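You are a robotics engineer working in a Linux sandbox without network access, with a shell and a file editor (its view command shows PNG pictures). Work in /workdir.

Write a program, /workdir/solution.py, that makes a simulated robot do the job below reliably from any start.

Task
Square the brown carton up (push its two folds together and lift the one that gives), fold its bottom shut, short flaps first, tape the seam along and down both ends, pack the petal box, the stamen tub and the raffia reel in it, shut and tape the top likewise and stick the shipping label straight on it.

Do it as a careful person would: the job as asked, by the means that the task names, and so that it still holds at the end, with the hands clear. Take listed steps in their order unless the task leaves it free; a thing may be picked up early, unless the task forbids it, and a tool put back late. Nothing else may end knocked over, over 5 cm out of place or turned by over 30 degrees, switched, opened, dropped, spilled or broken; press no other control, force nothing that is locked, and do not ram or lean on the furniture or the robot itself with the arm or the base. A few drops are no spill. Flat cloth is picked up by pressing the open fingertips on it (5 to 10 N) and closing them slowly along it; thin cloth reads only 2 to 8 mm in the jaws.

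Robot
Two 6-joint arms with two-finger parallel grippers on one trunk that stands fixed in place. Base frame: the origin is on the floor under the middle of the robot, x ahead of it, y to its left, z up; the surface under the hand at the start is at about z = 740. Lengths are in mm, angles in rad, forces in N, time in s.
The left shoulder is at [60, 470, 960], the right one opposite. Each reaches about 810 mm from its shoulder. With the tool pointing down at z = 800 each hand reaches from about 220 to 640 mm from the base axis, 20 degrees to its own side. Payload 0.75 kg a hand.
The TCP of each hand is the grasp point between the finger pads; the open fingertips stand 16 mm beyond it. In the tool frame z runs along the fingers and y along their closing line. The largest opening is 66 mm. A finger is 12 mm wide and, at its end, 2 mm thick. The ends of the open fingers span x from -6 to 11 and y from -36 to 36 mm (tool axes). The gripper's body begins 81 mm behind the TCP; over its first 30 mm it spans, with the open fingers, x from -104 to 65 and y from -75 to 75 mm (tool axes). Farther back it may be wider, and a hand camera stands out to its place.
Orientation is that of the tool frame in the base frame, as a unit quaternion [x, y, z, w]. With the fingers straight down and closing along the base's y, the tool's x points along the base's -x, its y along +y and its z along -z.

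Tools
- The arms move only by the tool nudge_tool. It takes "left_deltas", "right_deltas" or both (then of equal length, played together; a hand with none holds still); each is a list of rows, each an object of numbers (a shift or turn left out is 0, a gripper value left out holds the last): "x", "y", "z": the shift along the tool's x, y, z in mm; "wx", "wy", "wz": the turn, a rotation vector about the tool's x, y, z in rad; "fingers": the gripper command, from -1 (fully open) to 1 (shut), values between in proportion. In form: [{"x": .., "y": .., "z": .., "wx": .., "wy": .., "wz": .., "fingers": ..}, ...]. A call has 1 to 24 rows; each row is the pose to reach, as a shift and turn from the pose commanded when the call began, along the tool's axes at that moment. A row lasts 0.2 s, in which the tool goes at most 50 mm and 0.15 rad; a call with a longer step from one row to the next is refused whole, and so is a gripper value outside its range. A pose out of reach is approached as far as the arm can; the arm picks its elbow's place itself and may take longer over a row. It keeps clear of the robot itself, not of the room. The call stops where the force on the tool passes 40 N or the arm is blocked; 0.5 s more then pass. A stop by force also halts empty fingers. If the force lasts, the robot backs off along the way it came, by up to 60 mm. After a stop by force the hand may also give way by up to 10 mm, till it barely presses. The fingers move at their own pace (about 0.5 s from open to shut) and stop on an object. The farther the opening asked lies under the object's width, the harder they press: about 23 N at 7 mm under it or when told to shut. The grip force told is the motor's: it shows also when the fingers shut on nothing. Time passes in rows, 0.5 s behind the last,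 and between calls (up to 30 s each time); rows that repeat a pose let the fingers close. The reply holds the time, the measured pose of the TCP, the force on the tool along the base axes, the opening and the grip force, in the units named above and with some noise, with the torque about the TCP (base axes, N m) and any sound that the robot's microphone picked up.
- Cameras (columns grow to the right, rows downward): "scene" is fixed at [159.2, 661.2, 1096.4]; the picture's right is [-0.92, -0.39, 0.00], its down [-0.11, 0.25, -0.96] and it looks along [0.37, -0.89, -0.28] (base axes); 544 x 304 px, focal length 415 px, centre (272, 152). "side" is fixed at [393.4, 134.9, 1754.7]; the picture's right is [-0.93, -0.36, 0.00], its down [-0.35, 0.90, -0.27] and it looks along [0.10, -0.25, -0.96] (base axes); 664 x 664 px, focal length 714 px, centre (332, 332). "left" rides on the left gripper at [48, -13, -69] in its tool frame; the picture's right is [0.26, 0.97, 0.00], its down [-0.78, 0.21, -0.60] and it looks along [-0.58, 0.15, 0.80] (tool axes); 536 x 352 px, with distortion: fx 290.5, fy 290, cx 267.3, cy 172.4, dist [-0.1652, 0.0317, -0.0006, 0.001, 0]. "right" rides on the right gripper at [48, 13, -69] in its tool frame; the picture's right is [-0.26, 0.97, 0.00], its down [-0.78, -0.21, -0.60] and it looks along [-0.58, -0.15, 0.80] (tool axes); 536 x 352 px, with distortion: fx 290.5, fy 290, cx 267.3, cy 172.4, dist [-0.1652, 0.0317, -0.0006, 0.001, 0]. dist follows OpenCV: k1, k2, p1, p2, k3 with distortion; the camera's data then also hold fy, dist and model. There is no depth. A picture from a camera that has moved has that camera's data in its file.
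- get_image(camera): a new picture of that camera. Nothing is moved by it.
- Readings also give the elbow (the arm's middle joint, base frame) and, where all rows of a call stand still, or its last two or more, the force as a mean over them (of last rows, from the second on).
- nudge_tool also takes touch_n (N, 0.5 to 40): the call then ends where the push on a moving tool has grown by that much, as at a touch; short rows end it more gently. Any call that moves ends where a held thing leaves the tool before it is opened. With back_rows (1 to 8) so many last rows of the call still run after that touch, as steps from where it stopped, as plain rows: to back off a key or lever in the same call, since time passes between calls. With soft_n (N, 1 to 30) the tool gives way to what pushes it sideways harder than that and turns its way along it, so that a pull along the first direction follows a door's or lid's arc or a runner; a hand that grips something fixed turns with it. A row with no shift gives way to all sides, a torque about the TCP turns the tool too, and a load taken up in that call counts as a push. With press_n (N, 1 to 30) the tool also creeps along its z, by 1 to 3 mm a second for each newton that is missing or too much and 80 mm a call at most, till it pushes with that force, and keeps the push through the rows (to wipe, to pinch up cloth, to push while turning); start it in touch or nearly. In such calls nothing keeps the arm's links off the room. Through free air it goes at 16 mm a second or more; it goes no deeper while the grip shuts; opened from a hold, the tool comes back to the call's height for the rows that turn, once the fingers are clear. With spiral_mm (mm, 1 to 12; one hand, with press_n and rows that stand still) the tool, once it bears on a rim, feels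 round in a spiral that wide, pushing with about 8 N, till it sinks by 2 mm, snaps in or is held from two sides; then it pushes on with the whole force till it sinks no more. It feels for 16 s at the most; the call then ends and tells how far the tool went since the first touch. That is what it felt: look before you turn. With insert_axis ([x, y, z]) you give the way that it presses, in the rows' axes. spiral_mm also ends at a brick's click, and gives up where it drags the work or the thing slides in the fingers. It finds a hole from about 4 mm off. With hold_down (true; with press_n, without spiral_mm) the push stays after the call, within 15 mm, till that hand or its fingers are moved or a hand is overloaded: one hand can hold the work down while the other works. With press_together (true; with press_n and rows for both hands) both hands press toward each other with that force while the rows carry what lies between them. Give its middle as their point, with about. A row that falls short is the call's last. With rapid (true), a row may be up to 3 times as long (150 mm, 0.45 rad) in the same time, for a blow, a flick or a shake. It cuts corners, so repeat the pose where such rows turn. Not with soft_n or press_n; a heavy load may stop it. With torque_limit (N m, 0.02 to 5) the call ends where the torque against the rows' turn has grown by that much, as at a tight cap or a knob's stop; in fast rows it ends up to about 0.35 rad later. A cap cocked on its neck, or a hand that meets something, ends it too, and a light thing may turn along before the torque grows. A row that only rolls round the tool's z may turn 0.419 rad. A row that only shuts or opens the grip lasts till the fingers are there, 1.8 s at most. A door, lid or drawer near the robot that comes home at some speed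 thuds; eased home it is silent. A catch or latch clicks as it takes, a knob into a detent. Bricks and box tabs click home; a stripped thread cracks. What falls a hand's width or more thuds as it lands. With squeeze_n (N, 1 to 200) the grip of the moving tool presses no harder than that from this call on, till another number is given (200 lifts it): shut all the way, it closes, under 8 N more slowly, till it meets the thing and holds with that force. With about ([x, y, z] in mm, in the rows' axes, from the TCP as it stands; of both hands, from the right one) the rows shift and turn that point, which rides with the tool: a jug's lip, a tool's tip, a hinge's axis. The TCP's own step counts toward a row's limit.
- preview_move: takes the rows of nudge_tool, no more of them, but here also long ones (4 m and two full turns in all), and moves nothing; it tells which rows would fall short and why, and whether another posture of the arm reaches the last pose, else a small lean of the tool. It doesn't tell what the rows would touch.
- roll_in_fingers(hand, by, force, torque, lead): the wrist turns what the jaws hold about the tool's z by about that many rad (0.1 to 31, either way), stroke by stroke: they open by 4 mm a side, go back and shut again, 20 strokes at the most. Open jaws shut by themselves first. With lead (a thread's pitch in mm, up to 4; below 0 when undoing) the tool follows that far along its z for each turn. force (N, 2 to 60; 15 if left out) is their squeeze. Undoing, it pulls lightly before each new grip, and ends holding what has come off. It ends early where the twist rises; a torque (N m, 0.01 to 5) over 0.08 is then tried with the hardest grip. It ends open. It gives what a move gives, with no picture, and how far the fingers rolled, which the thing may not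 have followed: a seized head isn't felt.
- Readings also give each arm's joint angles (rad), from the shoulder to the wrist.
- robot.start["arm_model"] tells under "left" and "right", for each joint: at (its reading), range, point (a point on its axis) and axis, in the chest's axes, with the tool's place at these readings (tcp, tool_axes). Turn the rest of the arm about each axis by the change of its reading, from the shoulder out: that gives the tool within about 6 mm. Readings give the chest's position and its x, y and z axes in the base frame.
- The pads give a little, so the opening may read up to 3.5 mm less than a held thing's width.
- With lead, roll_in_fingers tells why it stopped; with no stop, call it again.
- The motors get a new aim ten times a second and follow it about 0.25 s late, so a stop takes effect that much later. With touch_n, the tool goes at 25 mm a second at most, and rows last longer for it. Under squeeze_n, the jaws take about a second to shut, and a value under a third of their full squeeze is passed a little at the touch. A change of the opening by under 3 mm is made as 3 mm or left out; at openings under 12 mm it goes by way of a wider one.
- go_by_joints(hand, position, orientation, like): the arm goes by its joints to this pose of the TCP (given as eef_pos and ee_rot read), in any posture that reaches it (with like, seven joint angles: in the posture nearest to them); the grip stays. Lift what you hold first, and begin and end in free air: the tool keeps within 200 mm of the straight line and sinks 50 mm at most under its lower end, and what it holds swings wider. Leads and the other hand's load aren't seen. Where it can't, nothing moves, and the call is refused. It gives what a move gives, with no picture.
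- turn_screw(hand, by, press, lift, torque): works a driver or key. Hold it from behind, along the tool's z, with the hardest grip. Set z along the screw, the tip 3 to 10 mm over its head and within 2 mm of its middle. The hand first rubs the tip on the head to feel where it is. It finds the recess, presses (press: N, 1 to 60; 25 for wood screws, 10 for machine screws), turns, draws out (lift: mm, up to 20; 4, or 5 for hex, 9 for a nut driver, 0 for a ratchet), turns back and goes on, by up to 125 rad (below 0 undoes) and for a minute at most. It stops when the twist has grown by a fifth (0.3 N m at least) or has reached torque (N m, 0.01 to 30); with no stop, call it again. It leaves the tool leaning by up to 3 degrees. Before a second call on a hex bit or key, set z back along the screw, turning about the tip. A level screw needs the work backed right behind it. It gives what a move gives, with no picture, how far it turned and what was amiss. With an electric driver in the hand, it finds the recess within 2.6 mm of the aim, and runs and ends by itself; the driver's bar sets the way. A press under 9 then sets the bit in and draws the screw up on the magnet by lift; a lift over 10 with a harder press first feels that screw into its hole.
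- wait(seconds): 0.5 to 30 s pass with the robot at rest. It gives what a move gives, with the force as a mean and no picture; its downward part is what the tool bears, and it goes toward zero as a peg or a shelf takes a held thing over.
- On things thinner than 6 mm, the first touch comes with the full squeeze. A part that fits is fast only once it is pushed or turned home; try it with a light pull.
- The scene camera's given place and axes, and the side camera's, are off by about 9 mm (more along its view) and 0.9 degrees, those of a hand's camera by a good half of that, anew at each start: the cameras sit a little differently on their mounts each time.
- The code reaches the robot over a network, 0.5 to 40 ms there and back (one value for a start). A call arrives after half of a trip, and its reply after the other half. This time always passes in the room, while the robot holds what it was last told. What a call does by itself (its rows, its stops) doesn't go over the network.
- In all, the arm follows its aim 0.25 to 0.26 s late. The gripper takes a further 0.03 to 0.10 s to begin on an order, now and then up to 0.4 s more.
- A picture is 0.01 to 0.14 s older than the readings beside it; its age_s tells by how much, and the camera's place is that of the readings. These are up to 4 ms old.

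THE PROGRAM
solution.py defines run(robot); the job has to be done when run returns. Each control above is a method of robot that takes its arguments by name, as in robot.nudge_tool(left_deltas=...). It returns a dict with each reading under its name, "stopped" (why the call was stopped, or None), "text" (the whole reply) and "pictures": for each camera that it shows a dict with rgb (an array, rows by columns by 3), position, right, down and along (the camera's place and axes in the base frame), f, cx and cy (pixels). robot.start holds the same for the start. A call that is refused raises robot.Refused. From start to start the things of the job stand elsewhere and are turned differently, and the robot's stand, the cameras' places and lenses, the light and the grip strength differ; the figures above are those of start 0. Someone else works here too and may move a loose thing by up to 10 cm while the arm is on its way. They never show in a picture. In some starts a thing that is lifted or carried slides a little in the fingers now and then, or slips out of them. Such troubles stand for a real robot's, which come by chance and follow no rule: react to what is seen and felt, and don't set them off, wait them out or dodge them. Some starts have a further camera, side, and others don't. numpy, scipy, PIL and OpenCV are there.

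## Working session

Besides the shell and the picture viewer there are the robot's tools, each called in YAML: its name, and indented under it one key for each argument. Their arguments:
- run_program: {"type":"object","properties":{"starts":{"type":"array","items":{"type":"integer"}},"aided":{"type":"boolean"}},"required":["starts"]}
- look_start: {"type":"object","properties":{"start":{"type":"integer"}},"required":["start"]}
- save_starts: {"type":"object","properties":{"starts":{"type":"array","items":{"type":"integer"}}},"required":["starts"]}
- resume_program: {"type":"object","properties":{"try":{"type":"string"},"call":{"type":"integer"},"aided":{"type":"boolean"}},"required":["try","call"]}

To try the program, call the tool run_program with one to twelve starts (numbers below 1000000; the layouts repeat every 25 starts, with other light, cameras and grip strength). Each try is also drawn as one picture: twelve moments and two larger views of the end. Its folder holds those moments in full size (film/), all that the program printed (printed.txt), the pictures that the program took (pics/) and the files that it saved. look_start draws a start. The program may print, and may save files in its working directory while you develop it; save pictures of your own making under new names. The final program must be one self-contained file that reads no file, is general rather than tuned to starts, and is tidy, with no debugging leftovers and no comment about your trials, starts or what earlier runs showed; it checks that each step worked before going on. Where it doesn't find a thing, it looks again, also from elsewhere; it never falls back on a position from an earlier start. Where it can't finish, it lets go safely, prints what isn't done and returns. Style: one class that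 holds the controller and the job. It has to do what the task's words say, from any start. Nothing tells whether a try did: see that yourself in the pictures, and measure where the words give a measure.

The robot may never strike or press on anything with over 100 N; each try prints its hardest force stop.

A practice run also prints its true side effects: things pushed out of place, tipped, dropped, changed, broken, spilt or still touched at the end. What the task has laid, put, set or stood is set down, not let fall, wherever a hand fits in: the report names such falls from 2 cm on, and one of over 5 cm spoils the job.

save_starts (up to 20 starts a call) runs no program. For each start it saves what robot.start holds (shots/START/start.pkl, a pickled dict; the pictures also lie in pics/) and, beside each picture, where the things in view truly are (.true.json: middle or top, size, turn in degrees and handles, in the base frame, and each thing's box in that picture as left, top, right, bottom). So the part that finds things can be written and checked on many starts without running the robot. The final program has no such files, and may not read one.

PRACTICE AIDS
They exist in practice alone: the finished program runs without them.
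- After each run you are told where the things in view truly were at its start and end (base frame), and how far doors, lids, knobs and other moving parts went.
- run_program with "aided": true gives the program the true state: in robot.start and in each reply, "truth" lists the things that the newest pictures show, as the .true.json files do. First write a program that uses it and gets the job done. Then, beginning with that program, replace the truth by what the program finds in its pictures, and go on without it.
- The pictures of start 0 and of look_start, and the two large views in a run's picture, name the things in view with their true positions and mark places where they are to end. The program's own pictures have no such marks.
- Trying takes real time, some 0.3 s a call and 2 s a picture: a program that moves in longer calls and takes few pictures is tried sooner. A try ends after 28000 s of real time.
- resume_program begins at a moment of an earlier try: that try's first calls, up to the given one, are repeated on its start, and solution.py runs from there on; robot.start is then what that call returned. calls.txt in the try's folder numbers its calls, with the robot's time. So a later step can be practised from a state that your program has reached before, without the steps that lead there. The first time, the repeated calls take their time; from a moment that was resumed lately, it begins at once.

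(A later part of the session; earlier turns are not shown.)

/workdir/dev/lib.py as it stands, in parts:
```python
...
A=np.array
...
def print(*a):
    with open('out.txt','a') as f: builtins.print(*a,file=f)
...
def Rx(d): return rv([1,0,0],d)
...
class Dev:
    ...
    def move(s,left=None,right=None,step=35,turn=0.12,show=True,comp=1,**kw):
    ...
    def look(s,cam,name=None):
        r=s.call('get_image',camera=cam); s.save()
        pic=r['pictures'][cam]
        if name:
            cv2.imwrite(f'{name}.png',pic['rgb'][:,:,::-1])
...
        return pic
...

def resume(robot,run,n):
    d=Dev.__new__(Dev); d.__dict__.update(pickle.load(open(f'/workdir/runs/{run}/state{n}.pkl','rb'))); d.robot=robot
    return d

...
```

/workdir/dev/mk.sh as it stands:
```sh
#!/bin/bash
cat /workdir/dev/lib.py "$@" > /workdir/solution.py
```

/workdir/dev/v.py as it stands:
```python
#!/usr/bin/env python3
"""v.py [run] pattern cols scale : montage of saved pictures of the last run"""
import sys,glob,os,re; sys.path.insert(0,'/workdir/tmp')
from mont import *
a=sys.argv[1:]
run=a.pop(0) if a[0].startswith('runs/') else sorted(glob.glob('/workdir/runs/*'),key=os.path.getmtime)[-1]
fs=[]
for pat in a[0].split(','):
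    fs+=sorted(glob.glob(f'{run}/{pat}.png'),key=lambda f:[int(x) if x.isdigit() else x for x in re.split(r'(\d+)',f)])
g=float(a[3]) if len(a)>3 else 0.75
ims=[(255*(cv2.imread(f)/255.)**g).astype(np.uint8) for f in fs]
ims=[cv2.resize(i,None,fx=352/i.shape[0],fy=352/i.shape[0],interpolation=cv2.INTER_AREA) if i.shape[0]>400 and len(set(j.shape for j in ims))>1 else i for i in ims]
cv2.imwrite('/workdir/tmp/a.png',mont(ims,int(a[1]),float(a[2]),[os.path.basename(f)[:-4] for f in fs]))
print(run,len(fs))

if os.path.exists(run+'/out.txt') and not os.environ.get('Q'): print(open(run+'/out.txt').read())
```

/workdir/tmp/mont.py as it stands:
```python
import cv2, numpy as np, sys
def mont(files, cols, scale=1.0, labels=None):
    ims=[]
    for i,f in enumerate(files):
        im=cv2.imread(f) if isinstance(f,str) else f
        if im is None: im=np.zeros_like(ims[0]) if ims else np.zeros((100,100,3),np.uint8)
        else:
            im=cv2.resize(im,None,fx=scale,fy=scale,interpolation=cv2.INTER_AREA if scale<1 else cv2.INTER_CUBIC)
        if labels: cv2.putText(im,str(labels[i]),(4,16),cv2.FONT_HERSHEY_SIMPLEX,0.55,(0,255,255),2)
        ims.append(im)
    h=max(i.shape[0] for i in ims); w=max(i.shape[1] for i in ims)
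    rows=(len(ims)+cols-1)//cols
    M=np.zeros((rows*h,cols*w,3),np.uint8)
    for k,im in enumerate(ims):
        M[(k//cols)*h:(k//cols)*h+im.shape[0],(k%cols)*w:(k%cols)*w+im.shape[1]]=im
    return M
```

run_program:
  starts: [22]
  aided: true

```text
start 22: the program ran to its end; ended at 22 s after 23 calls; force stops 0; side effects: tape gun is still touched; picture: runs/013_start22/film.png
truly, at the start (base frame, mm): brown carton middle [435.0, -15.0, 742.0], turned -90.0 degrees; petal box middle [327.0, 303.0, 760.0], turned -109.0 degrees; brown carton inside top [390.0, -15.0, 828.0], turned -90.0 degrees; stamen tub middle [425.0, 315.0, 769.0], turned -90.0 degrees; raffia reel middle [425.0, 215.0, 765.0], turned -90.0 degrees; shipping label middle [549.0, 255.0, 815.0], turned -90.0 degrees; label feeder middle [575.0, 255.0, 777.0], turned -90.0 degrees; brown carton back bottom flap middle [341.0, -185.0, 752.0], turned to 0.0 degrees (shut 90.0, open 0.0); brown carton front bottom flap middle [341.0, -15.0, 742.0], turned to 0.0 degrees (shut 90.0, open 0.0); brown carton left bottom flap middle [345.0, 20.0, 749.0], turned to 0.0 degrees (shut 90.0, open 0.0); brown carton back wall middle [435.0, -185.0, 752.0], turned to 178.0 degrees (shut 90.0, open 0.0); brown carton left wall middle [435.0, 20.0, 749.0], turned to 2.0 degrees (shut 90.0, open 0.0); brown carton back top flap middle [529.0, -185.0, 752.0], turned to 0.0 degrees (shut 90.0, open 0.0); brown carton front top flap middle [529.0, -15.0, 742.0], turned to 0.0 degrees (shut 90.0, open 0.0); brown carton left top flap middle [525.0, 20.0, 749.0], turned to 0.0 degrees (shut 90.0, open 0.0); red tape gun middle [460.0, -419.0, 769.0], turned 0.0 degrees
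truly, at the end (base frame, mm): brown carton middle [435.0, -15.0, 742.0], turned -90.0 degrees; petal box middle [327.0, 303.0, 760.0], turned -109.0 degrees; brown carton inside top [390.0, -15.0, 828.0], turned -90.0 degrees; stamen tub middle [425.0, 315.0, 769.0], turned -90.0 degrees; raffia reel middle [425.0, 215.0, 765.0], turned -90.0 degrees; shipping label middle [549.0, 255.0, 815.0], turned -90.0 degrees; red tape gun middle [436.0, -134.0, 921.0], turned -179.0 degrees; brown carton back wall middle [435.0, -185.0, 752.0], turned to 178.0 degrees (shut 90.0, open 0.0); brown carton back top flap middle [529.0, -185.0, 752.0], turned to 0.0 degrees (shut 90.0, open 0.0); brown carton back bottom flap middle [341.0, -185.0, 752.0], turned to 0.0 degrees (shut 90.0, open 0.0); brown carton front top flap middle [529.0, -15.0, 742.0], turned to 0.0 degrees (shut 90.0, open 0.0); brown carton left wall middle [435.0, 20.0, 749.0], turned to 2.0 degrees (shut 90.0, open 0.0); brown carton left top flap middle [525.0, 20.0, 749.0], turned to 0.0 degrees (shut 90.0, open 0.0); brown carton front bottom flap middle [341.0, -15.0, 742.0], turned to 0.0 degrees (shut 90.0, open 0.0); brown carton left bottom flap middle [345.0, 20.0, 749.0], turned to 0.0 degrees (shut 90.0, open 0.0); label feeder middle [575.0, 255.0, 777.0], turned -90.0 degrees
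truly, parts that move: brown carton back bottom flap turns from 90 (shut) to 0 (open) degrees: 0 at the start, 0 to 0 on the way, 0 at the end; brown carton front bottom flap turns from 90 (shut) to 0 (open) degrees: 0 at the start, 0 to 0 on the way, 0 at the end; brown carton left bottom flap turns from 90 (shut) to 0 (open) degrees: 0 at the start, 0 to 0 on the way, 0 at the end; brown carton back wall turns from 90 (shut) to 0 (open) degrees: 178 at the start, 178 to 178 on the way, 178 at the end; brown carton left wall turns from 90 (shut) to 0 (open) degrees: 2 at the start, 2 to 2 on the way, 2 at the end; brown carton back top flap turns from 90 (shut) to 0 (open) degrees: 0 at the start, 0 to 0 on the way, 0 at the end; brown carton front top flap turns from 90 (shut) to 0 (open) degrees: 0 at the start, 0 to 0 on the way, 0 at the end; brown carton left top flap turns from 90 (shut) to 0 (open) degrees: 0 at the start, 0 to 0 on the way, 0 at the end
```

```bash
cd /workdir; dev/v.py 'g?' 4 0.7 0.6
```

```text
/workdir/runs/013_start22 10
[1] r p=352,-436,892 e=-2,1,-8 F=5,1,-1
[2] l p=353,299,1085 e=3,-1,-15 F=1,0,-2
[3] r p=353,-438,764 e=-7,-1,-7 F=-2,1,2
[4] r p=353,-438,764 e=-6,-1,-8 F=-3,-1,5 w=21.9 g=28
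[6] r p=368,-438,885 e=-3,-2,-9 F=0,1,-8 w=21.9 g=27
{'name': 'red tape gun', 'centre': [468.0, -418.0, 836.0], 'size': [307.0, 125.0, 58.0], 'yaw': 1.0, 'tilt': 28, 'foot_top_z': [736.0, 937.0], 'handles': [[386.0, -437.0, 880.0]]}
[9] r p=415,-438,974 e=-2,-1,-11 F=-5,1,-6 w=21.9 g=27
{'name': 'red tape gun', 'centre': [483.0, -414.0, 880.0], 'size': [307.0, 125.0, 58.0], 'yaw': 5.0, 'tilt': 57, 'foot_top_z': [733.0, 1027.0], 'handles': [[433.0, -435.0, 958.0]]}
[12] r p=478,-438,1005 e=-1,-1,-14 F=-7,0,-7 w=21.6 g=27
{'name': 'red tape gun', 'centre': [523.0, -413.0, 895.0], 'size': [307.0, 125.0, 58.0], 'yaw': 10.0, 'tilt': 72, 'foot_top_z': [737.0, 1053.0], 'handles': [[495.0, -435.0, 983.0]]}
[15] r p=451,-250,1044 e=1,0,-16 F=-8,-4,-9 w=21.6 g=27
{'name': 'red tape gun', 'centre': [491.0, -230.0, 933.0], 'size': [307.0, 125.0, 58.0], 'yaw': 6.0, 'tilt': 73, 'foot_top_z': [776.0, 1089.0], 'handles': [[465.0, -250.0, 1022.0]]}
[18] r p=448,-250,1041 e=-2,0,-19 F=7,5,-2 w=21.9 g=27
{'name': 'red tape gun', 'centre': [496.0, -236.0, 924.0], 'size': [307.0, 125.0, 58.0], 'yaw': -1.0, 'tilt': 73, 'foot_top_z': [768.0, 1080.0], 'handles': [[468.0, -253.0, 1014.0]]}
[21] r p=452,-149,1042 e=2,1,-18 F=-10,-8,-9 w=21.6 g=27
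{'name': 'red tape gun', 'centre': [436.0, -134.0, 921.0], 'size': [307.0, 125.0, 58.0], 'yaw': -179.0, 'tilt': 103, 'foot_top_z': [765.0, 1078.0], 'handles': [[459.0, -151.0, 1012.0]]}
```

View /workdir/tmp/a.png

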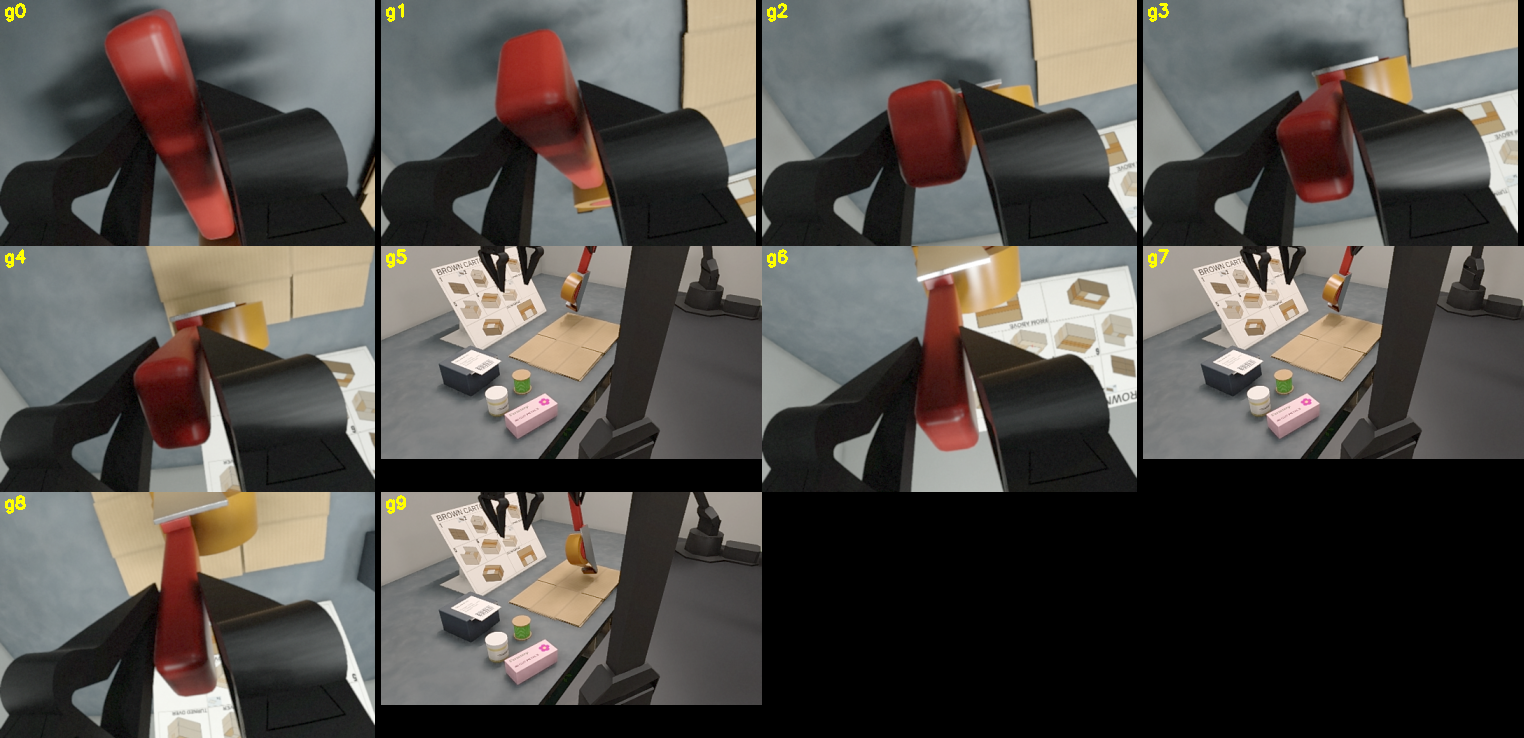

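```bash
cd /workdir; cat > dev/e5.py <<'E'
def run(robot):
    d=resume(robot,'013_start22',23)
    p,R=d.aim['right']
    rol=R.T@(A([406,-183,782.])-p)
    def G(y,z,lean):
        R=Rx(lean)@tool(0,13); return (A([435,y,z])-R@rol,R)
    RL=tool(-90,30)
    d.move(left=[([435,100,850],RL,-1),([435,85,775],RL),([435,85,757],RL)],step=25)
    d.move(right=G(-40,790,35),step=20); d.look('left','a0'); d.look('scene','b0'); print(d.truth['red tape gun'])
    d.move(right=G(-40,762,35),step=5); d.look('left','a1'); print(d.truth['red tape gun'])
    d.move(right=G(-70,762,35),step=8); d.look('left','a2'); 
    d.move(right=G(-150,762,35),step=8); d.look('left','a3'); d.look('scene','b1'); print(d.truth['red tape gun'])
    d.move(right=G(-190,810,35),step=8); d.look('left','a4'); d.look('scene','b2'); d.look('side','b3'); print(d.truth['red tape gun'])
E
dev/mk.sh dev/e5.py
```

```text
(no output)
```

resume_program:
  try: "runs/013_start22"
  call: 23
  aided: true

```text
start 22: the program ran to its end; ended at 37 s after 15 calls; force stops 0; side effects: carton left is still touched; tape gun is still touched; picture: runs/014_start22/film.png
truly, at the start (base frame, mm): brown carton middle [435.0, -15.0, 742.0], turned -90.0 degrees; petal box middle [327.0, 303.0, 760.0], turned -109.0 degrees; brown carton inside top [390.0, -15.0, 828.0], turned -90.0 degrees; stamen tub middle [425.0, 315.0, 769.0], turned -90.0 degrees; raffia reel middle [425.0, 215.0, 765.0], turned -90.0 degrees; shipping label middle [549.0, 255.0, 815.0], turned -90.0 degrees; label feeder middle [575.0, 255.0, 777.0], turned -90.0 degrees; brown carton back bottom flap middle [341.0, -185.0, 752.0], turned to 0.0 degrees (shut 90.0, open 0.0); brown carton front bottom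 flap middle [341.0, -15.0, 742.0], turned to 0.0 degrees (shut 90.0, open 0.0); brown carton left bottom flap middle [345.0, 20.0, 749.0], turned to 0.0 degrees (shut 90.0, open 0.0); brown carton back wall middle [435.0, -185.0, 752.0], turned to 178.0 degrees (shut 90.0, open 0.0); brown carton left wall middle [435.0, 20.0, 749.0], turned to 2.0 degrees (shut 90.0, open 0.0); brown carton back top flap middle [529.0, -185.0, 752.0], turned to 0.0 degrees (shut 90.0, open 0.0); brown carton front top flap middle [529.0, -15.0, 742.0], turned to 0.0 degrees (shut 90.0, open 0.0); brown carton left top flap middle [525.0, 20.0, 749.0], turned to 0.0 degrees (shut 90.0, open 0.0); red tape gun middle [460.0, -419.0, 769.0], turned 0.0 degrees
truly, at the end (base frame, mm): brown carton middle [443.0, -27.0, 742.0], turned -90.0 degrees; petal box middle [327.0, 303.0, 760.0], turned -109.0 degrees; brown carton inside top [399.0, -27.0, 828.0], turned -90.0 degrees; stamen tub middle [425.0, 315.0, 769.0], turned -90.0 degrees; raffia reel middle [425.0, 215.0, 765.0], turned -90.0 degrees; shipping label middle [549.0, 255.0, 815.0], turned -90.0 degrees; brown carton left wall middle [443.0, 8.0, 748.0], turned to 2.0 degrees (shut 90.0, open 0.0); brown carton left bottom flap middle [353.0, 8.0, 748.0], turned to -0.0 degrees (shut 90.0, open 0.0); brown carton left top flap middle [533.0, 8.0, 749.0], turned to 0.0 degrees (shut 90.0, open 0.0); brown carton front bottom flap middle [350.0, -27.0, 742.0], turned to 0.2 degrees (shut 90.0, open 0.0); brown carton front top flap middle [537.0, -27.0, 742.0], turned to 0.0 degrees (shut 90.0, open 0.0); red tape gun middle [436.0, -242.0, 963.0], turned 86.0 degrees; label feeder middle [575.0, 255.0, 777.0], turned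 -90.0 degrees; brown carton back wall middle [444.0, -197.0, 752.0], turned to 178.0 degrees (shut 90.0, open 0.0); brown carton back bottom flap middle [350.0, -197.0, 752.0], turned to 0.0 degrees (shut 90.0, open 0.0); brown carton back top flap middle [538.0, -197.0, 752.0], turned to 0.0 degrees (shut 90.0, open 0.0)
truly, parts that move: brown carton back bottom flap turns from 90 (shut) to 0 (open) degrees: 0 at the start, 0 to 0 on the way, 0 at the end; brown carton front bottom flap turns from 90 (shut) to 0 (open) degrees: 0 at the start, 0 to 0.2 on the way, 0.2 at the end; brown carton left bottom flap turns from 90 (shut) to 0 (open) degrees: 0 at the start, 0 to 0 on the way, -0 at the end; brown carton back wall turns from 90 (shut) to 0 (open) degrees: 178 at the start, 178 to 178 on the way, 178 at the end; brown carton left wall turns from 90 (shut) to 0 (open) degrees: 2 at the start, 2 to 2 on the way, 2 at the end; brown carton back top flap turns from 90 (shut) to 0 (open) degrees: 0 at the start, 0 to 0 on the way, 0 at the end; brown carton front top flap turns from 90 (shut) to 0 (open) degrees: 0 at the start, 0 to 0 on the way, 0 at the end; brown carton left top flap turns from 90 (shut) to 0 (open) degrees: 0 at the start, 0 to 0 on the way, 0 at the end
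```

```bash
cd /workdir; dev/v.py 'a?,b?' 3 0.9 0.7
```

```text
/workdir/runs/014_start22 9
[24] l p=438,81,774 e=3,-4,16 F=-10,14,28
[25] r p=416,-176,1019 e=1,-2,-20 F=7,4,-3 w=21.6 g=26
{'name': 'red tape gun', 'centre': [433.0, -97.0, 930.0], 'size': [307.0, 125.0, 58.0], 'yaw': 89.0, 'tilt': 90, 'foot_top_z': [768.0, 1093.0], 'handles': [[432.0, -163.0, 998.0]]}
[28] r p=414,-177,997 e=-1,-3,-14 F=1,0,2 w=21.6 g=27
{'name': 'red tape gun', 'centre': [434.0, -96.0, 910.0], 'size': [307.0, 125.0, 58.0], 'yaw': 87.0, 'tilt': 89, 'foot_top_z': [747.0, 1072.0], 'handles': [[431.0, -164.0, 977.0]]}
[30] r p=414,-206,996 e=-1,-2,-15 F=6,4,-3 w=21.6 g=27
[32] r p=414,-287,996 e=-2,-3,-15 F=8,2,-4 w=21.6 g=26
{'name': 'red tape gun', 'centre': [435.0, -204.0, 912.0], 'size': [307.0, 125.0, 58.0], 'yaw': 87.0, 'tilt': 89, 'foot_top_z': [750.0, 1074.0], 'handles': [[432.0, -273.0, 978.0]]}
[35] r p=416,-327,1045 e=0,-3,-14 F=0,1,-8 w=21.6 g=27
{'name': 'red tape gun', 'centre': [436.0, -242.0, 963.0], 'size': [307.0, 125.0, 58.0], 'yaw': 86.0, 'tilt': 88, 'foot_top_z': [801.0, 1124.0], 'handles': [[433.0, -311.0, 1028.0]]}
```

View /workdir/tmp/a.png

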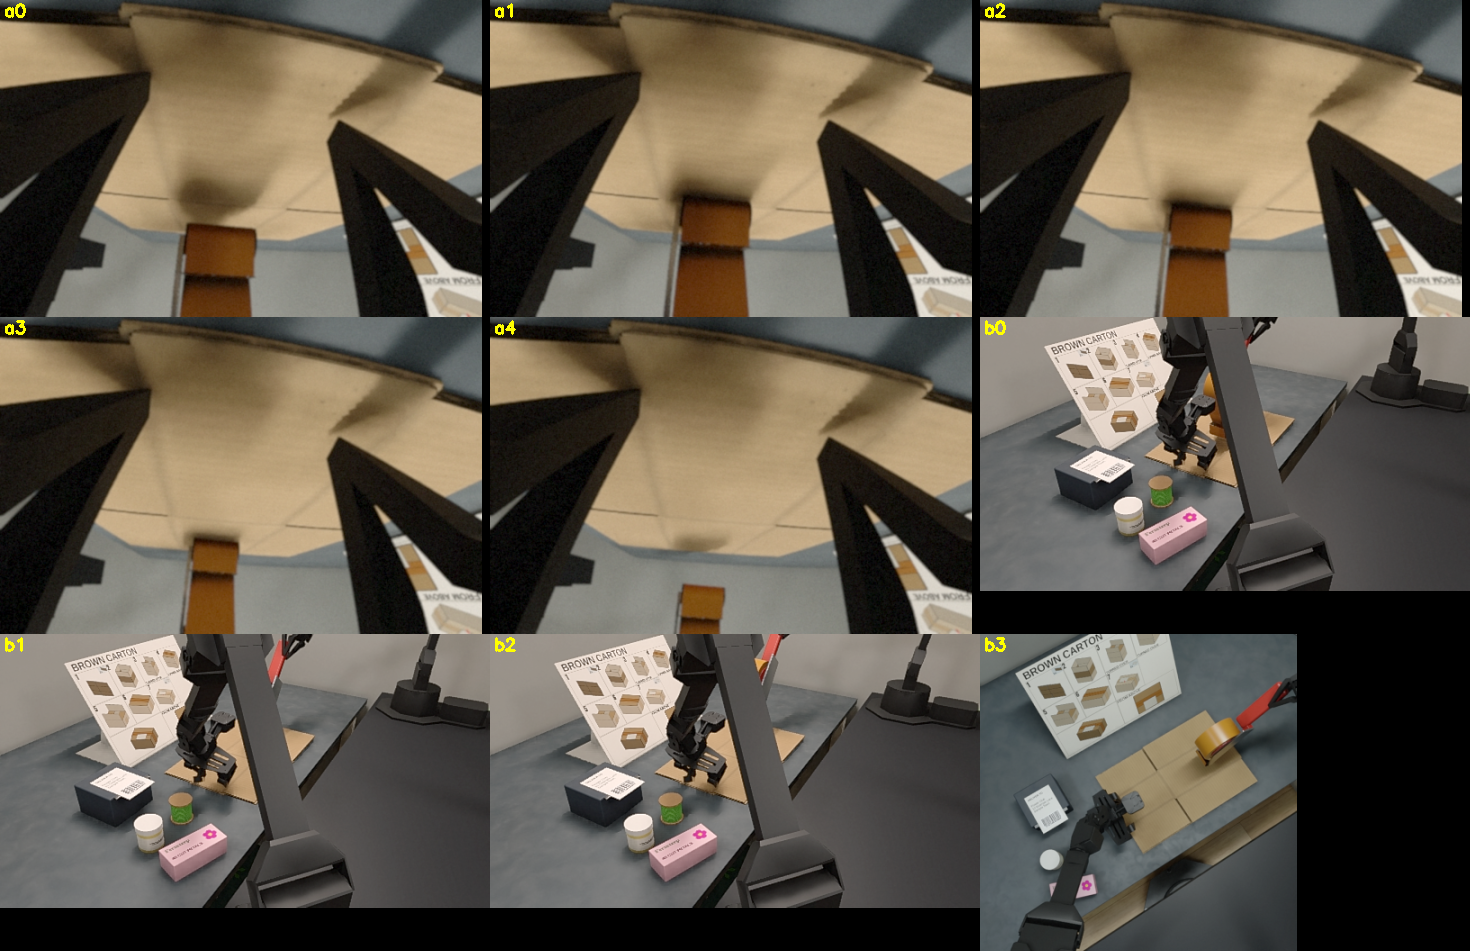

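```bash
cd /workdir; ls; ls dev runs; cat dev/lib.py
```

```text
dev
pics
runs
shots
solution.py
start0
tmp
dev:
e1.py
e2.py
e3.py
e4.py
e5.py
lib.py
mk.sh
v.py

runs:
003_start10
004_start10
005_start9
006_start9
007_start9
008_start9
009_start9
010_start9
011_start22
012_start22
013_start22
014_start22
import numpy as np, cv2, pickle, json
from scipy.spatial.transform import Rotation as Rot
np.set_printoptions(precision=1, suppress=True, linewidth=170)
A=np.array
import builtins
def print(*a):
    with open('out.txt','a') as f: builtins.print(*a,file=f)
def I(v): return ','.join(str(int(round(x))) for x in v)
def unit(v):
    v=A(v,float); return v/np.linalg.norm(v)
def rv(axis,deg): return Rot.from_rotvec(unit(axis)*np.radians(deg)).as_matrix()
def Rz(d): return rv([0,0,1],d)
def Ry(d): return rv([0,1,0],d)
def Rx(d): return rv([1,0,0],d)
def logR(R): return Rot.from_matrix(R).as_rotvec()
def expR(w): return Rot.from_rotvec(w).as_matrix()
def frame(z,x=None,y=None):
    z=unit(z)
    if x is not None:
        x=unit(A(x,float)-z*np.dot(x,z)); y=np.cross(z,x)
    else:
        y=unit(A(y,float)-z*np.dot(y,z)); x=np.cross(y,z)
    return np.column_stack([x,y,z])
DOWN=frame([0,0,-1],x=[-1,0,0])
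HANDS=('left','right')

BAND=A([4,16,8,2,3,1.5])*1e-3
class Dev:
    def __init__(s,robot):
        s.robot=robot; s.r=robot.start; s.n=0; s.log=[]; s.truth={}
        s.cmd={h:s.pose(h) for h in HANDS}; s.aim=dict(s.cmd)
        s.q={h:joints(s.r,h) for h in HANDS}; s.slack={h:np.zeros(6) for h in HANDS}
        s.grip={h:None for h in HANDS}
        s.note(s.r)
    def save(s):
        pickle.dump({k:v for k,v in s.__dict__.items() if k not in('robot','r')}|{'r':{k:v for k,v in s.r.items() if k!='pictures'}},open(f'state{s.n}.pkl','wb'))
    def note(s,r):
        s.r={**s.r,**r}
        for t in r.get('truth',[]): s.truth[t['name']]=t
    def call(s,name,**kw):
        r=getattr(s.robot,name)(**kw); s.n+=1; s.note(r)
        extra=[l for l in r['text'].split('\n') if not l.startswith(('left_','right_','chest','time_s','stops so far','taken')) and 'allow a turn' not in l]
        if extra: print('  TEXT',s.n,[l[:170] for l in extra])
        return r
    def pose(s,h,r=None):
        r=r or s.r
        return A(r[h+'_eef_pos'],float), Rot.from_quat(r[h+'_ee_rot']).as_matrix()
    def sync(s,h,p,R):
        q=ik(h,p,R,s.q[h])
        s.call('go_by_joints',hand=h,position=[float(v) for v in p],orientation=Rot.from_matrix(R).as_quat().tolist(),like=np.insert(q,2,0).tolist())
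        s.cmd[h]=s.aim[h]=(A(p,float),R); s.q[h]=q; s.slack[h]=np.zeros(6); s.show([h])
    def via(s,h,p,R,flip=None,n=None):
        """waypoints along a straight line in joint space"""
        q0=s.q[h]; q1=ik(h,p,R,q0 if flip is None else A(flip,float))
        assert q1 is not None and (q1>LO).all() and (q1<HI).all(),('via',h,q1)
        n=n or int(np.abs(q1-q0).max()/0.08)+1
        return [(*fk(h,q0+(q1-q0)*k/n),None,q0+(q1-q0)*k/n) for k in range(1,n+1)]
    def move(s,left=None,right=None,step=35,turn=0.12,show=True,comp=1,**kw):
        ways={h:w for h,w in (('left',left),('right',right)) if w is not None}
        ways={h:([w] if isinstance(w,tuple) else w) for h,w in ways.items()}
        m=max(len(w) for w in ways.values())
        cur={h:dict(aim=s.aim[h],cmd=s.cmd[h],q=s.q[h],slack=s.slack[h],g=s.grip[h]) for h in ways}
        rows=[]
        for i in range(m):
            seg={}; n=1
            for h,W in ways.items():
                w=(W[i] if i<len(W) else (None,None))+(None,None); p,R=cur[h]['aim']
                p1=p if w[0] is None else A(w[0],float); R1=R if w[1] is None else w[1]
                wv=logR(R.T@R1); seg[h]=(p,R,p1,wv,cur[h]['g'] if w[2] is None else w[2],w[3])
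                n=max(n,int(np.ceil(max(np.linalg.norm(p1-p)/step,np.linalg.norm(wv)/turn)-1e-9)))
            for k in range(1,n+1):
                new={}; sub=1
                for h in ways:
                    p,R,p1,wv,g,hint=seg[h]; aim=(p+(p1-p)*k/n,R@expR(wv*k/n)); c=cur[h]
                    q=ik(h,*aim,c['q'] if hint is None else hint)
                    assert q is not None and (q>LO).all() and (q<HI).all(),('reach',h,aim[0],q)
                    sl=np.clip(c['slack']+(q-c['q'])/0.004,-1,1)
                    cmd=fk(h,np.clip(q+comp*BAND*sl,LO+0.003,HI-0.003))
                    new[h]=dict(aim=aim,cmd=cmd,q=q,slack=sl,g=g)
                    sub=max(sub,int(np.ceil(max(np.linalg.norm(cmd[0]-c['cmd'][0])/49,np.linalg.norm(logR(c['cmd'][1].T@cmd[1]))/0.148))))
                for j in range(1,sub):
                    rows.append({h:{**new[h],'cmd':(cur[h]['cmd'][0]+(new[h]['cmd'][0]-cur[h]['cmd'][0])*j/sub,cur[h]['cmd'][1]@expR(logR(cur[h]['cmd'][1].T@new[h]['cmd'][1])*j/sub))} for h in ways})
                rows.append(new); cur=new
        for a in range(0,len(rows),24):
            args={}; part=rows[a:a+24]
            for h in ways:
                p0,R0=s.cmd[h]; L=[]
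                for row in part:
                    p,R=row[h]['cmd']
                    o=dict(zip(('x','y','z','wx','wy','wz'),[float(v) for v in (*(R0.T@(p-p0)),*logR(R0.T@R))]))
                    if row[h]['g'] is not None: o['fingers']=float(row[h]['g'])
                    L.append(o)
                args[h+'_deltas']=L
            r=s.call('nudge_tool',**args,**kw)
            for h in ways:
                c=part[-1][h]; s.cmd[h]=c['cmd']; s.aim[h]=c['aim']; s.q[h]=c['q']; s.slack[h]=c['slack']; s.grip[h]=c['g']
                s.log.append(dict(h=h,q=c['q'],slack=c['slack'],qm=joints(r,h),F=r[h+'_wrist_force'],ok=not r['stopped'],comp=comp))
            if r['stopped'] or 'out of reach' in r['text']:
                for h in ways: s.cmd[h]=s.aim[h]=s.pose(h); s.q[h]=joints(r,h); s.slack[h]=np.zeros(6)
                break
        s.save()
        if show: s.show(ways)
        return s.r
    def show(s,hands=HANDS):
        for h in hands:
            p,R=s.pose(h); pc,Rc=s.aim[h]
            print(f"[{s.n}] {h[0]} p={I(p)} e={I(p-pc)} F={I(s.r[h+'_wrist_force'])}"+(f" w={s.r[h+'_gripper_width']} g={s.r[h+'_gripper_force']:.0f}" if s.r[h+'_gripper_force']>1 else ''))
    def look(s,cam,name=None):
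        r=s.call('get_image',camera=cam); s.save()
        pic=r['pictures'][cam]
        if name:
            cv2.imwrite(f'{name}.png',pic['rgb'][:,:,::-1])
            pickle.dump(dict(pic=pic,r={k:v for k,v in s.r.items() if k!='pictures'}),open(f'{name}.pkl','wb'))
        return pic
    def angles(s):
        g=lambda n:(f"{s.truth['brown carton '+n]['now']:.0f}" if 'brown carton '+n in s.truth else '?')
        t=s.truth.get('brown carton')
        print('    wall',g('left wall'),'bot FBLR',*[g(k+' bottom flap') for k in ('front','back','left','right')],'top',*[g(k+' top flap') for k in ('front','back','left','right')],t and (I(t['centre']),t['yaw'],t.get('tilt')))
    def camto(s,h,target,dist,along,roll=0):
        """tool pose that puts the hand camera at dist from target, looking along `along`"""
        sg=1 if h=='left' else -1
        ca=unit([-0.58,0.15*sg,0.80]); cp=A([48,-13*sg,-69.])
        return ca,cp

SH={'left':A([60,470,960.]),'right':A([60,-470,960.])}
LO=A([-3.054,-1.815,0.035,-3.054,-1.8326,-3.054]); HI=A([3.054,1.2217,3.1067,3.054,2.199,3.054])
UP=np.hypot(300,59.55); UA=np.arctan2(59.55,300); TL=199.7
def _R(ax,a):
    c,s=np.cos(a),np.sin(a)
    return A([[1,0,0],[0,c,-s],[0,s,c]]) if ax==0 else A([[c,0,s],[0,1,0],[-s,0,c]]) if ax==1 else A([[c,-s,0],[s,c,0],[0,0,1]])
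T0=A([[0,0,1.],[0,1,0],[-1,0,0]])
def fk(h,q,full=False):
    sg=-1 if h=='left' else 1
    R=_R(2,sg*q[0])@_R(1,q[1]); e=SH[h]+R@A([59.55,0,300])
    R=R@_R(1,q[2]-np.pi/2); w=e+R@A([300,0,0])
    R=R@_R(0,sg*q[3])@_R(1,q[4])@_R(0,sg*q[5])
    p=w+R[:,0]*TL
    return (p,R@T0,e,w) if full else (p,R@T0)
def ik(h,p,R,near=None):
    sg=-1 if h=='left' else 1
    d=A(p,float)-R[:,2]*TL-SH[h]; r=np.hypot(d[0],d[1]); D=np.hypot(r,d[2])
    if D>UP+300 or D<50: return None
    yaw=np.arctan2(d[1],d[0])
    a=np.arccos((UP**2+D*D-9e4)/(2*UP*D)); b=np.arccos((9e4+D*D-UP**2)/(600*D)); el=np.arctan2(d[2],r)
    q1=np.pi/2-(el+a)-UA; pitch=b-el; q2=pitch+np.pi/2-q1
    M=(_R(2,yaw)@_R(1,pitch)).T@R@T0.T
    out=[]
    for f in (1,-1):
        q4=f*np.arccos(np.clip(M[0,0],-1,1))
        q3=np.arctan2(f*M[1,0],-f*M[2,0]); q5=np.arctan2(f*M[0,1],f*M[0,2])
        out.append(A([sg*yaw,q1,q2,sg*q3,q4,sg*q5]))
    if near is None: return out[0]
    return min(out,key=lambda q:np.abs(q-near).sum())
def joints(r,h): return np.delete(A(r[h+'_joint angles'],float),2)
def tool(az,tilt,roll=0):
    """fingers lean from straight down by tilt toward azimuth az; roll about the tool's z"""
    return Rz(az)@Ry(-tilt)@DOWN@Rz(roll)

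def resume(robot,run,n):
    d=Dev.__new__(Dev); d.__dict__.update(pickle.load(open(f'/workdir/runs/{run}/state{n}.pkl','rb'))); d.robot=robot
    return d

CAMP={'left':A([48,-13,-69.]),'right':A([48,13,-69.])}
CAMR={'left':frame([-0.5767,0.1545,0.8022],x=[0.2588,0.9659,0]),'right':frame([-0.5767,-0.1545,0.8022],x=[-0.2588,0.9659,0])}
def cam_at(h,pos,R): return (A(pos,float)-R@CAMP[h],R)
```

```bash
cd /workdir; cat dev/e5.py; cat dev/e4.py; cat dev/v.py; cat dev/mk.sh
```

```text
def run(robot):
    d=resume(robot,'013_start22',23)
    p,R=d.aim['right']
    rol=R.T@(A([406,-183,782.])-p)
    def G(y,z,lean):
        R=Rx(lean)@tool(0,13); return (A([435,y,z])-R@rol,R)
    RL=tool(-90,30)
    d.move(left=[([435,100,850],RL,-1),([435,85,775],RL),([435,85,757],RL)],step=25)
    d.move(right=G(-40,790,35),step=20); d.look('left','a0'); d.look('scene','b0'); print(d.truth['red tape gun'])
    d.move(right=G(-40,762,35),step=5); d.look('left','a1'); print(d.truth['red tape gun'])
    d.move(right=G(-70,762,35),step=8); d.look('left','a2'); 
    d.move(right=G(-150,762,35),step=8); d.look('left','a3'); d.look('scene','b1'); print(d.truth['red tape gun'])
    d.move(right=G(-190,810,35),step=8); d.look('left','a4'); d.look('scene','b2'); d.look('side','b3'); print(d.truth['red tape gun'])
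def run(robot):
    d=Dev(robot)
    t=d.truth['red tape gun']; c=A([*t['centre'][:2],740.])
    g=c+[-153.5+48,-18,29]
    d.sync('right',g+[0,0,130],DOWN); d.sync('left',[350,300,1100],DOWN)
    d.move(right=[(g+[0,0,50],DOWN,-1),(g+[5,0,2],DOWN)],step=15)
    d.move(right=[(None,None,1)]*3); d.look('right','g0')
    k=1
    for seq in ([10,20,30],[40,50,60],[70,80,90]):
        d.move(right=[(g+[250*(1-np.cos(np.radians(a)))*0.5,0,250*np.sin(np.radians(a))],DOWN) for a in seq],step=15)
        d.look('right',f'g{k}'); d.look('scene'); print(d.truth['red tape gun']); k+=1
    d.move(right=([450,-250,1060],DOWN),step=20); d.look('right','g4'); d.look('scene','g5');print(d.truth['red tape gun'])
    d.move(right=([450,-250,1060],tool(0,30)),turn=0.05); d.look('right','g6'); d.look('scene','g7');print(d.truth['red tape gun'])
    d.move(right=([450,-150,1060],tool(0,0)),turn=0.05); d.look('right','g8'); d.look('scene','g9');print(d.truth['red tape gun'])
#!/usr/bin/env python3
"""v.py [run] pattern cols scale : montage of saved pictures of the last run"""
import sys,glob,os,re; sys.path.insert(0,'/workdir/tmp')
from mont import *
a=sys.argv[1:]
run=a.pop(0) if a[0].startswith('runs/') else sorted(glob.glob('/workdir/runs/*'),key=os.path.getmtime)[-1]
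fs=[]
for pat in a[0].split(','):
    fs+=sorted(glob.glob(f'{run}/{pat}.png'),key=lambda f:[int(x) if x.isdigit() else x for x in re.split(r'(\d+)',f)])
g=float(a[3]) if len(a)>3 else 0.75
ims=[(255*(cv2.imread(f)/255.)**g).astype(np.uint8) for f in fs]
ims=[cv2.resize(i,None,fx=352/i.shape[0],fy=352/i.shape[0],interpolation=cv2.INTER_AREA) if i.shape[0]>400 and len(set(j.shape for j in ims))>1 else i for i in ims]
cv2.imwrite('/workdir/tmp/a.png',mont(ims,int(a[1]),float(a[2]),[os.path.basename(f)[:-4] for f in fs]))
print(run,len(fs))

if os.path.exists(run+'/out.txt') and not os.environ.get('Q'): print(open(run+'/out.txt').read())
#!/bin/bash
cat /workdir/dev/lib.py "$@" > /workdir/solution.py
```

View /workdir/start0/pics/000_side.png

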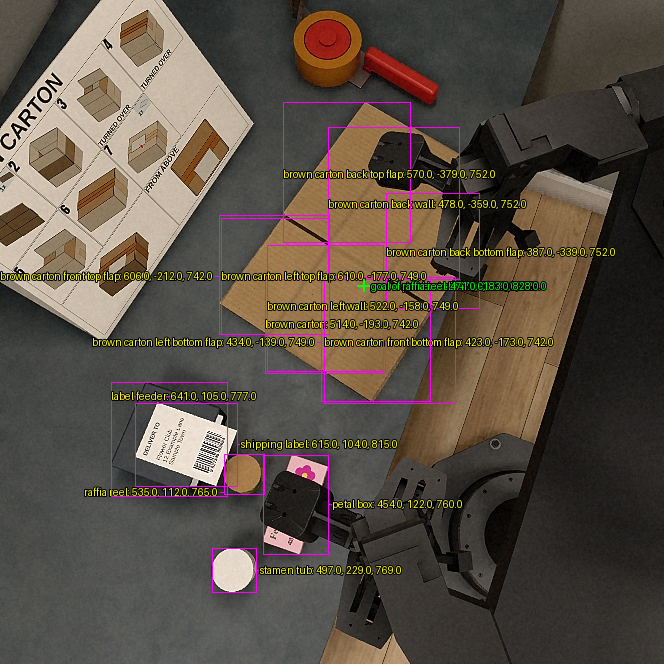

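```bash
cd /workdir; cat runs/014_start22/out.txt; cat runs/014_start22/calls.txt | tail -20; ls runs/014_start22; python3 dev/v.py runs/014_start22 'a?,b?' 3 1 >/dev/null
```

```text
[24] l p=438,81,774 e=3,-4,16 F=-10,14,28
[25] r p=416,-176,1019 e=1,-2,-20 F=7,4,-3 w=21.6 g=26
{'name': 'red tape gun', 'centre': [433.0, -97.0, 930.0], 'size': [307.0, 125.0, 58.0], 'yaw': 89.0, 'tilt': 90, 'foot_top_z': [768.0, 1093.0], 'handles': [[432.0, -163.0, 998.0]]}
[28] r p=414,-177,997 e=-1,-3,-14 F=1,0,2 w=21.6 g=27
{'name': 'red tape gun', 'centre': [434.0, -96.0, 910.0], 'size': [307.0, 125.0, 58.0], 'yaw': 87.0, 'tilt': 89, 'foot_top_z': [747.0, 1072.0], 'handles': [[431.0, -164.0, 977.0]]}
[30] r p=414,-206,996 e=-1,-2,-15 F=6,4,-3 w=21.6 g=27
[32] r p=414,-287,996 e=-2,-3,-15 F=8,2,-4 w=21.6 g=26
{'name': 'red tape gun', 'centre': [435.0, -204.0, 912.0], 'size': [307.0, 125.0, 58.0], 'yaw': 87.0, 'tilt': 89, 'foot_top_z': [750.0, 1074.0], 'handles': [[432.0, -273.0, 978.0]]}
[35] r p=416,-327,1045 e=0,-3,-14 F=0,1,-8 w=21.6 g=27
{'name': 'red tape gun', 'centre': [436.0, -242.0, 963.0], 'size': [307.0, 125.0, 58.0], 'yaw': 86.0, 'tilt': 88, 'foot_top_z': [801.0, 1124.0], 'handles': [[433.0, -311.0, 1028.0]]}
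19 19.3 s get_image
20 19.4 s get_image
21 22.1 s nudge_tool
22 22.2 s get_image
23 22.2 s get_image
24 26.6 s nudge_tool
25 28.3 s nudge_tool
26 28.4 s get_image
27 28.4 s get_image
28 30.2 s nudge_tool
29 30.2 s get_image
30 31.6 s nudge_tool
31 31.6 s get_image
32 34.2 s nudge_tool
33 34.2 s get_image
34 34.2 s get_image
35 36.4 s nudge_tool
36 36.4 s get_image
37 36.5 s get_image
38 36.5 s get_image
a0.pkl
a0.png
a1.pkl
a1.png
a2.pkl
a2.png
a3.pkl
a3.png
a4.pkl
a4.png
b0.pkl
b0.png
b1.pkl
b1.png
b2.pkl
b2.png
b3.pkl
b3.png
calls.txt
film
film.png
out.txt
pics
printed.txt
solution.py
state24.pkl
state25.pkl
state26.pkl
state27.pkl
state28.pkl
state29.pkl
state30.pkl
state31.pkl
state32.pkl
state33.pkl
state34.pkl
state35.pkl
state36.pkl
state37.pkl
state38.pkl
```

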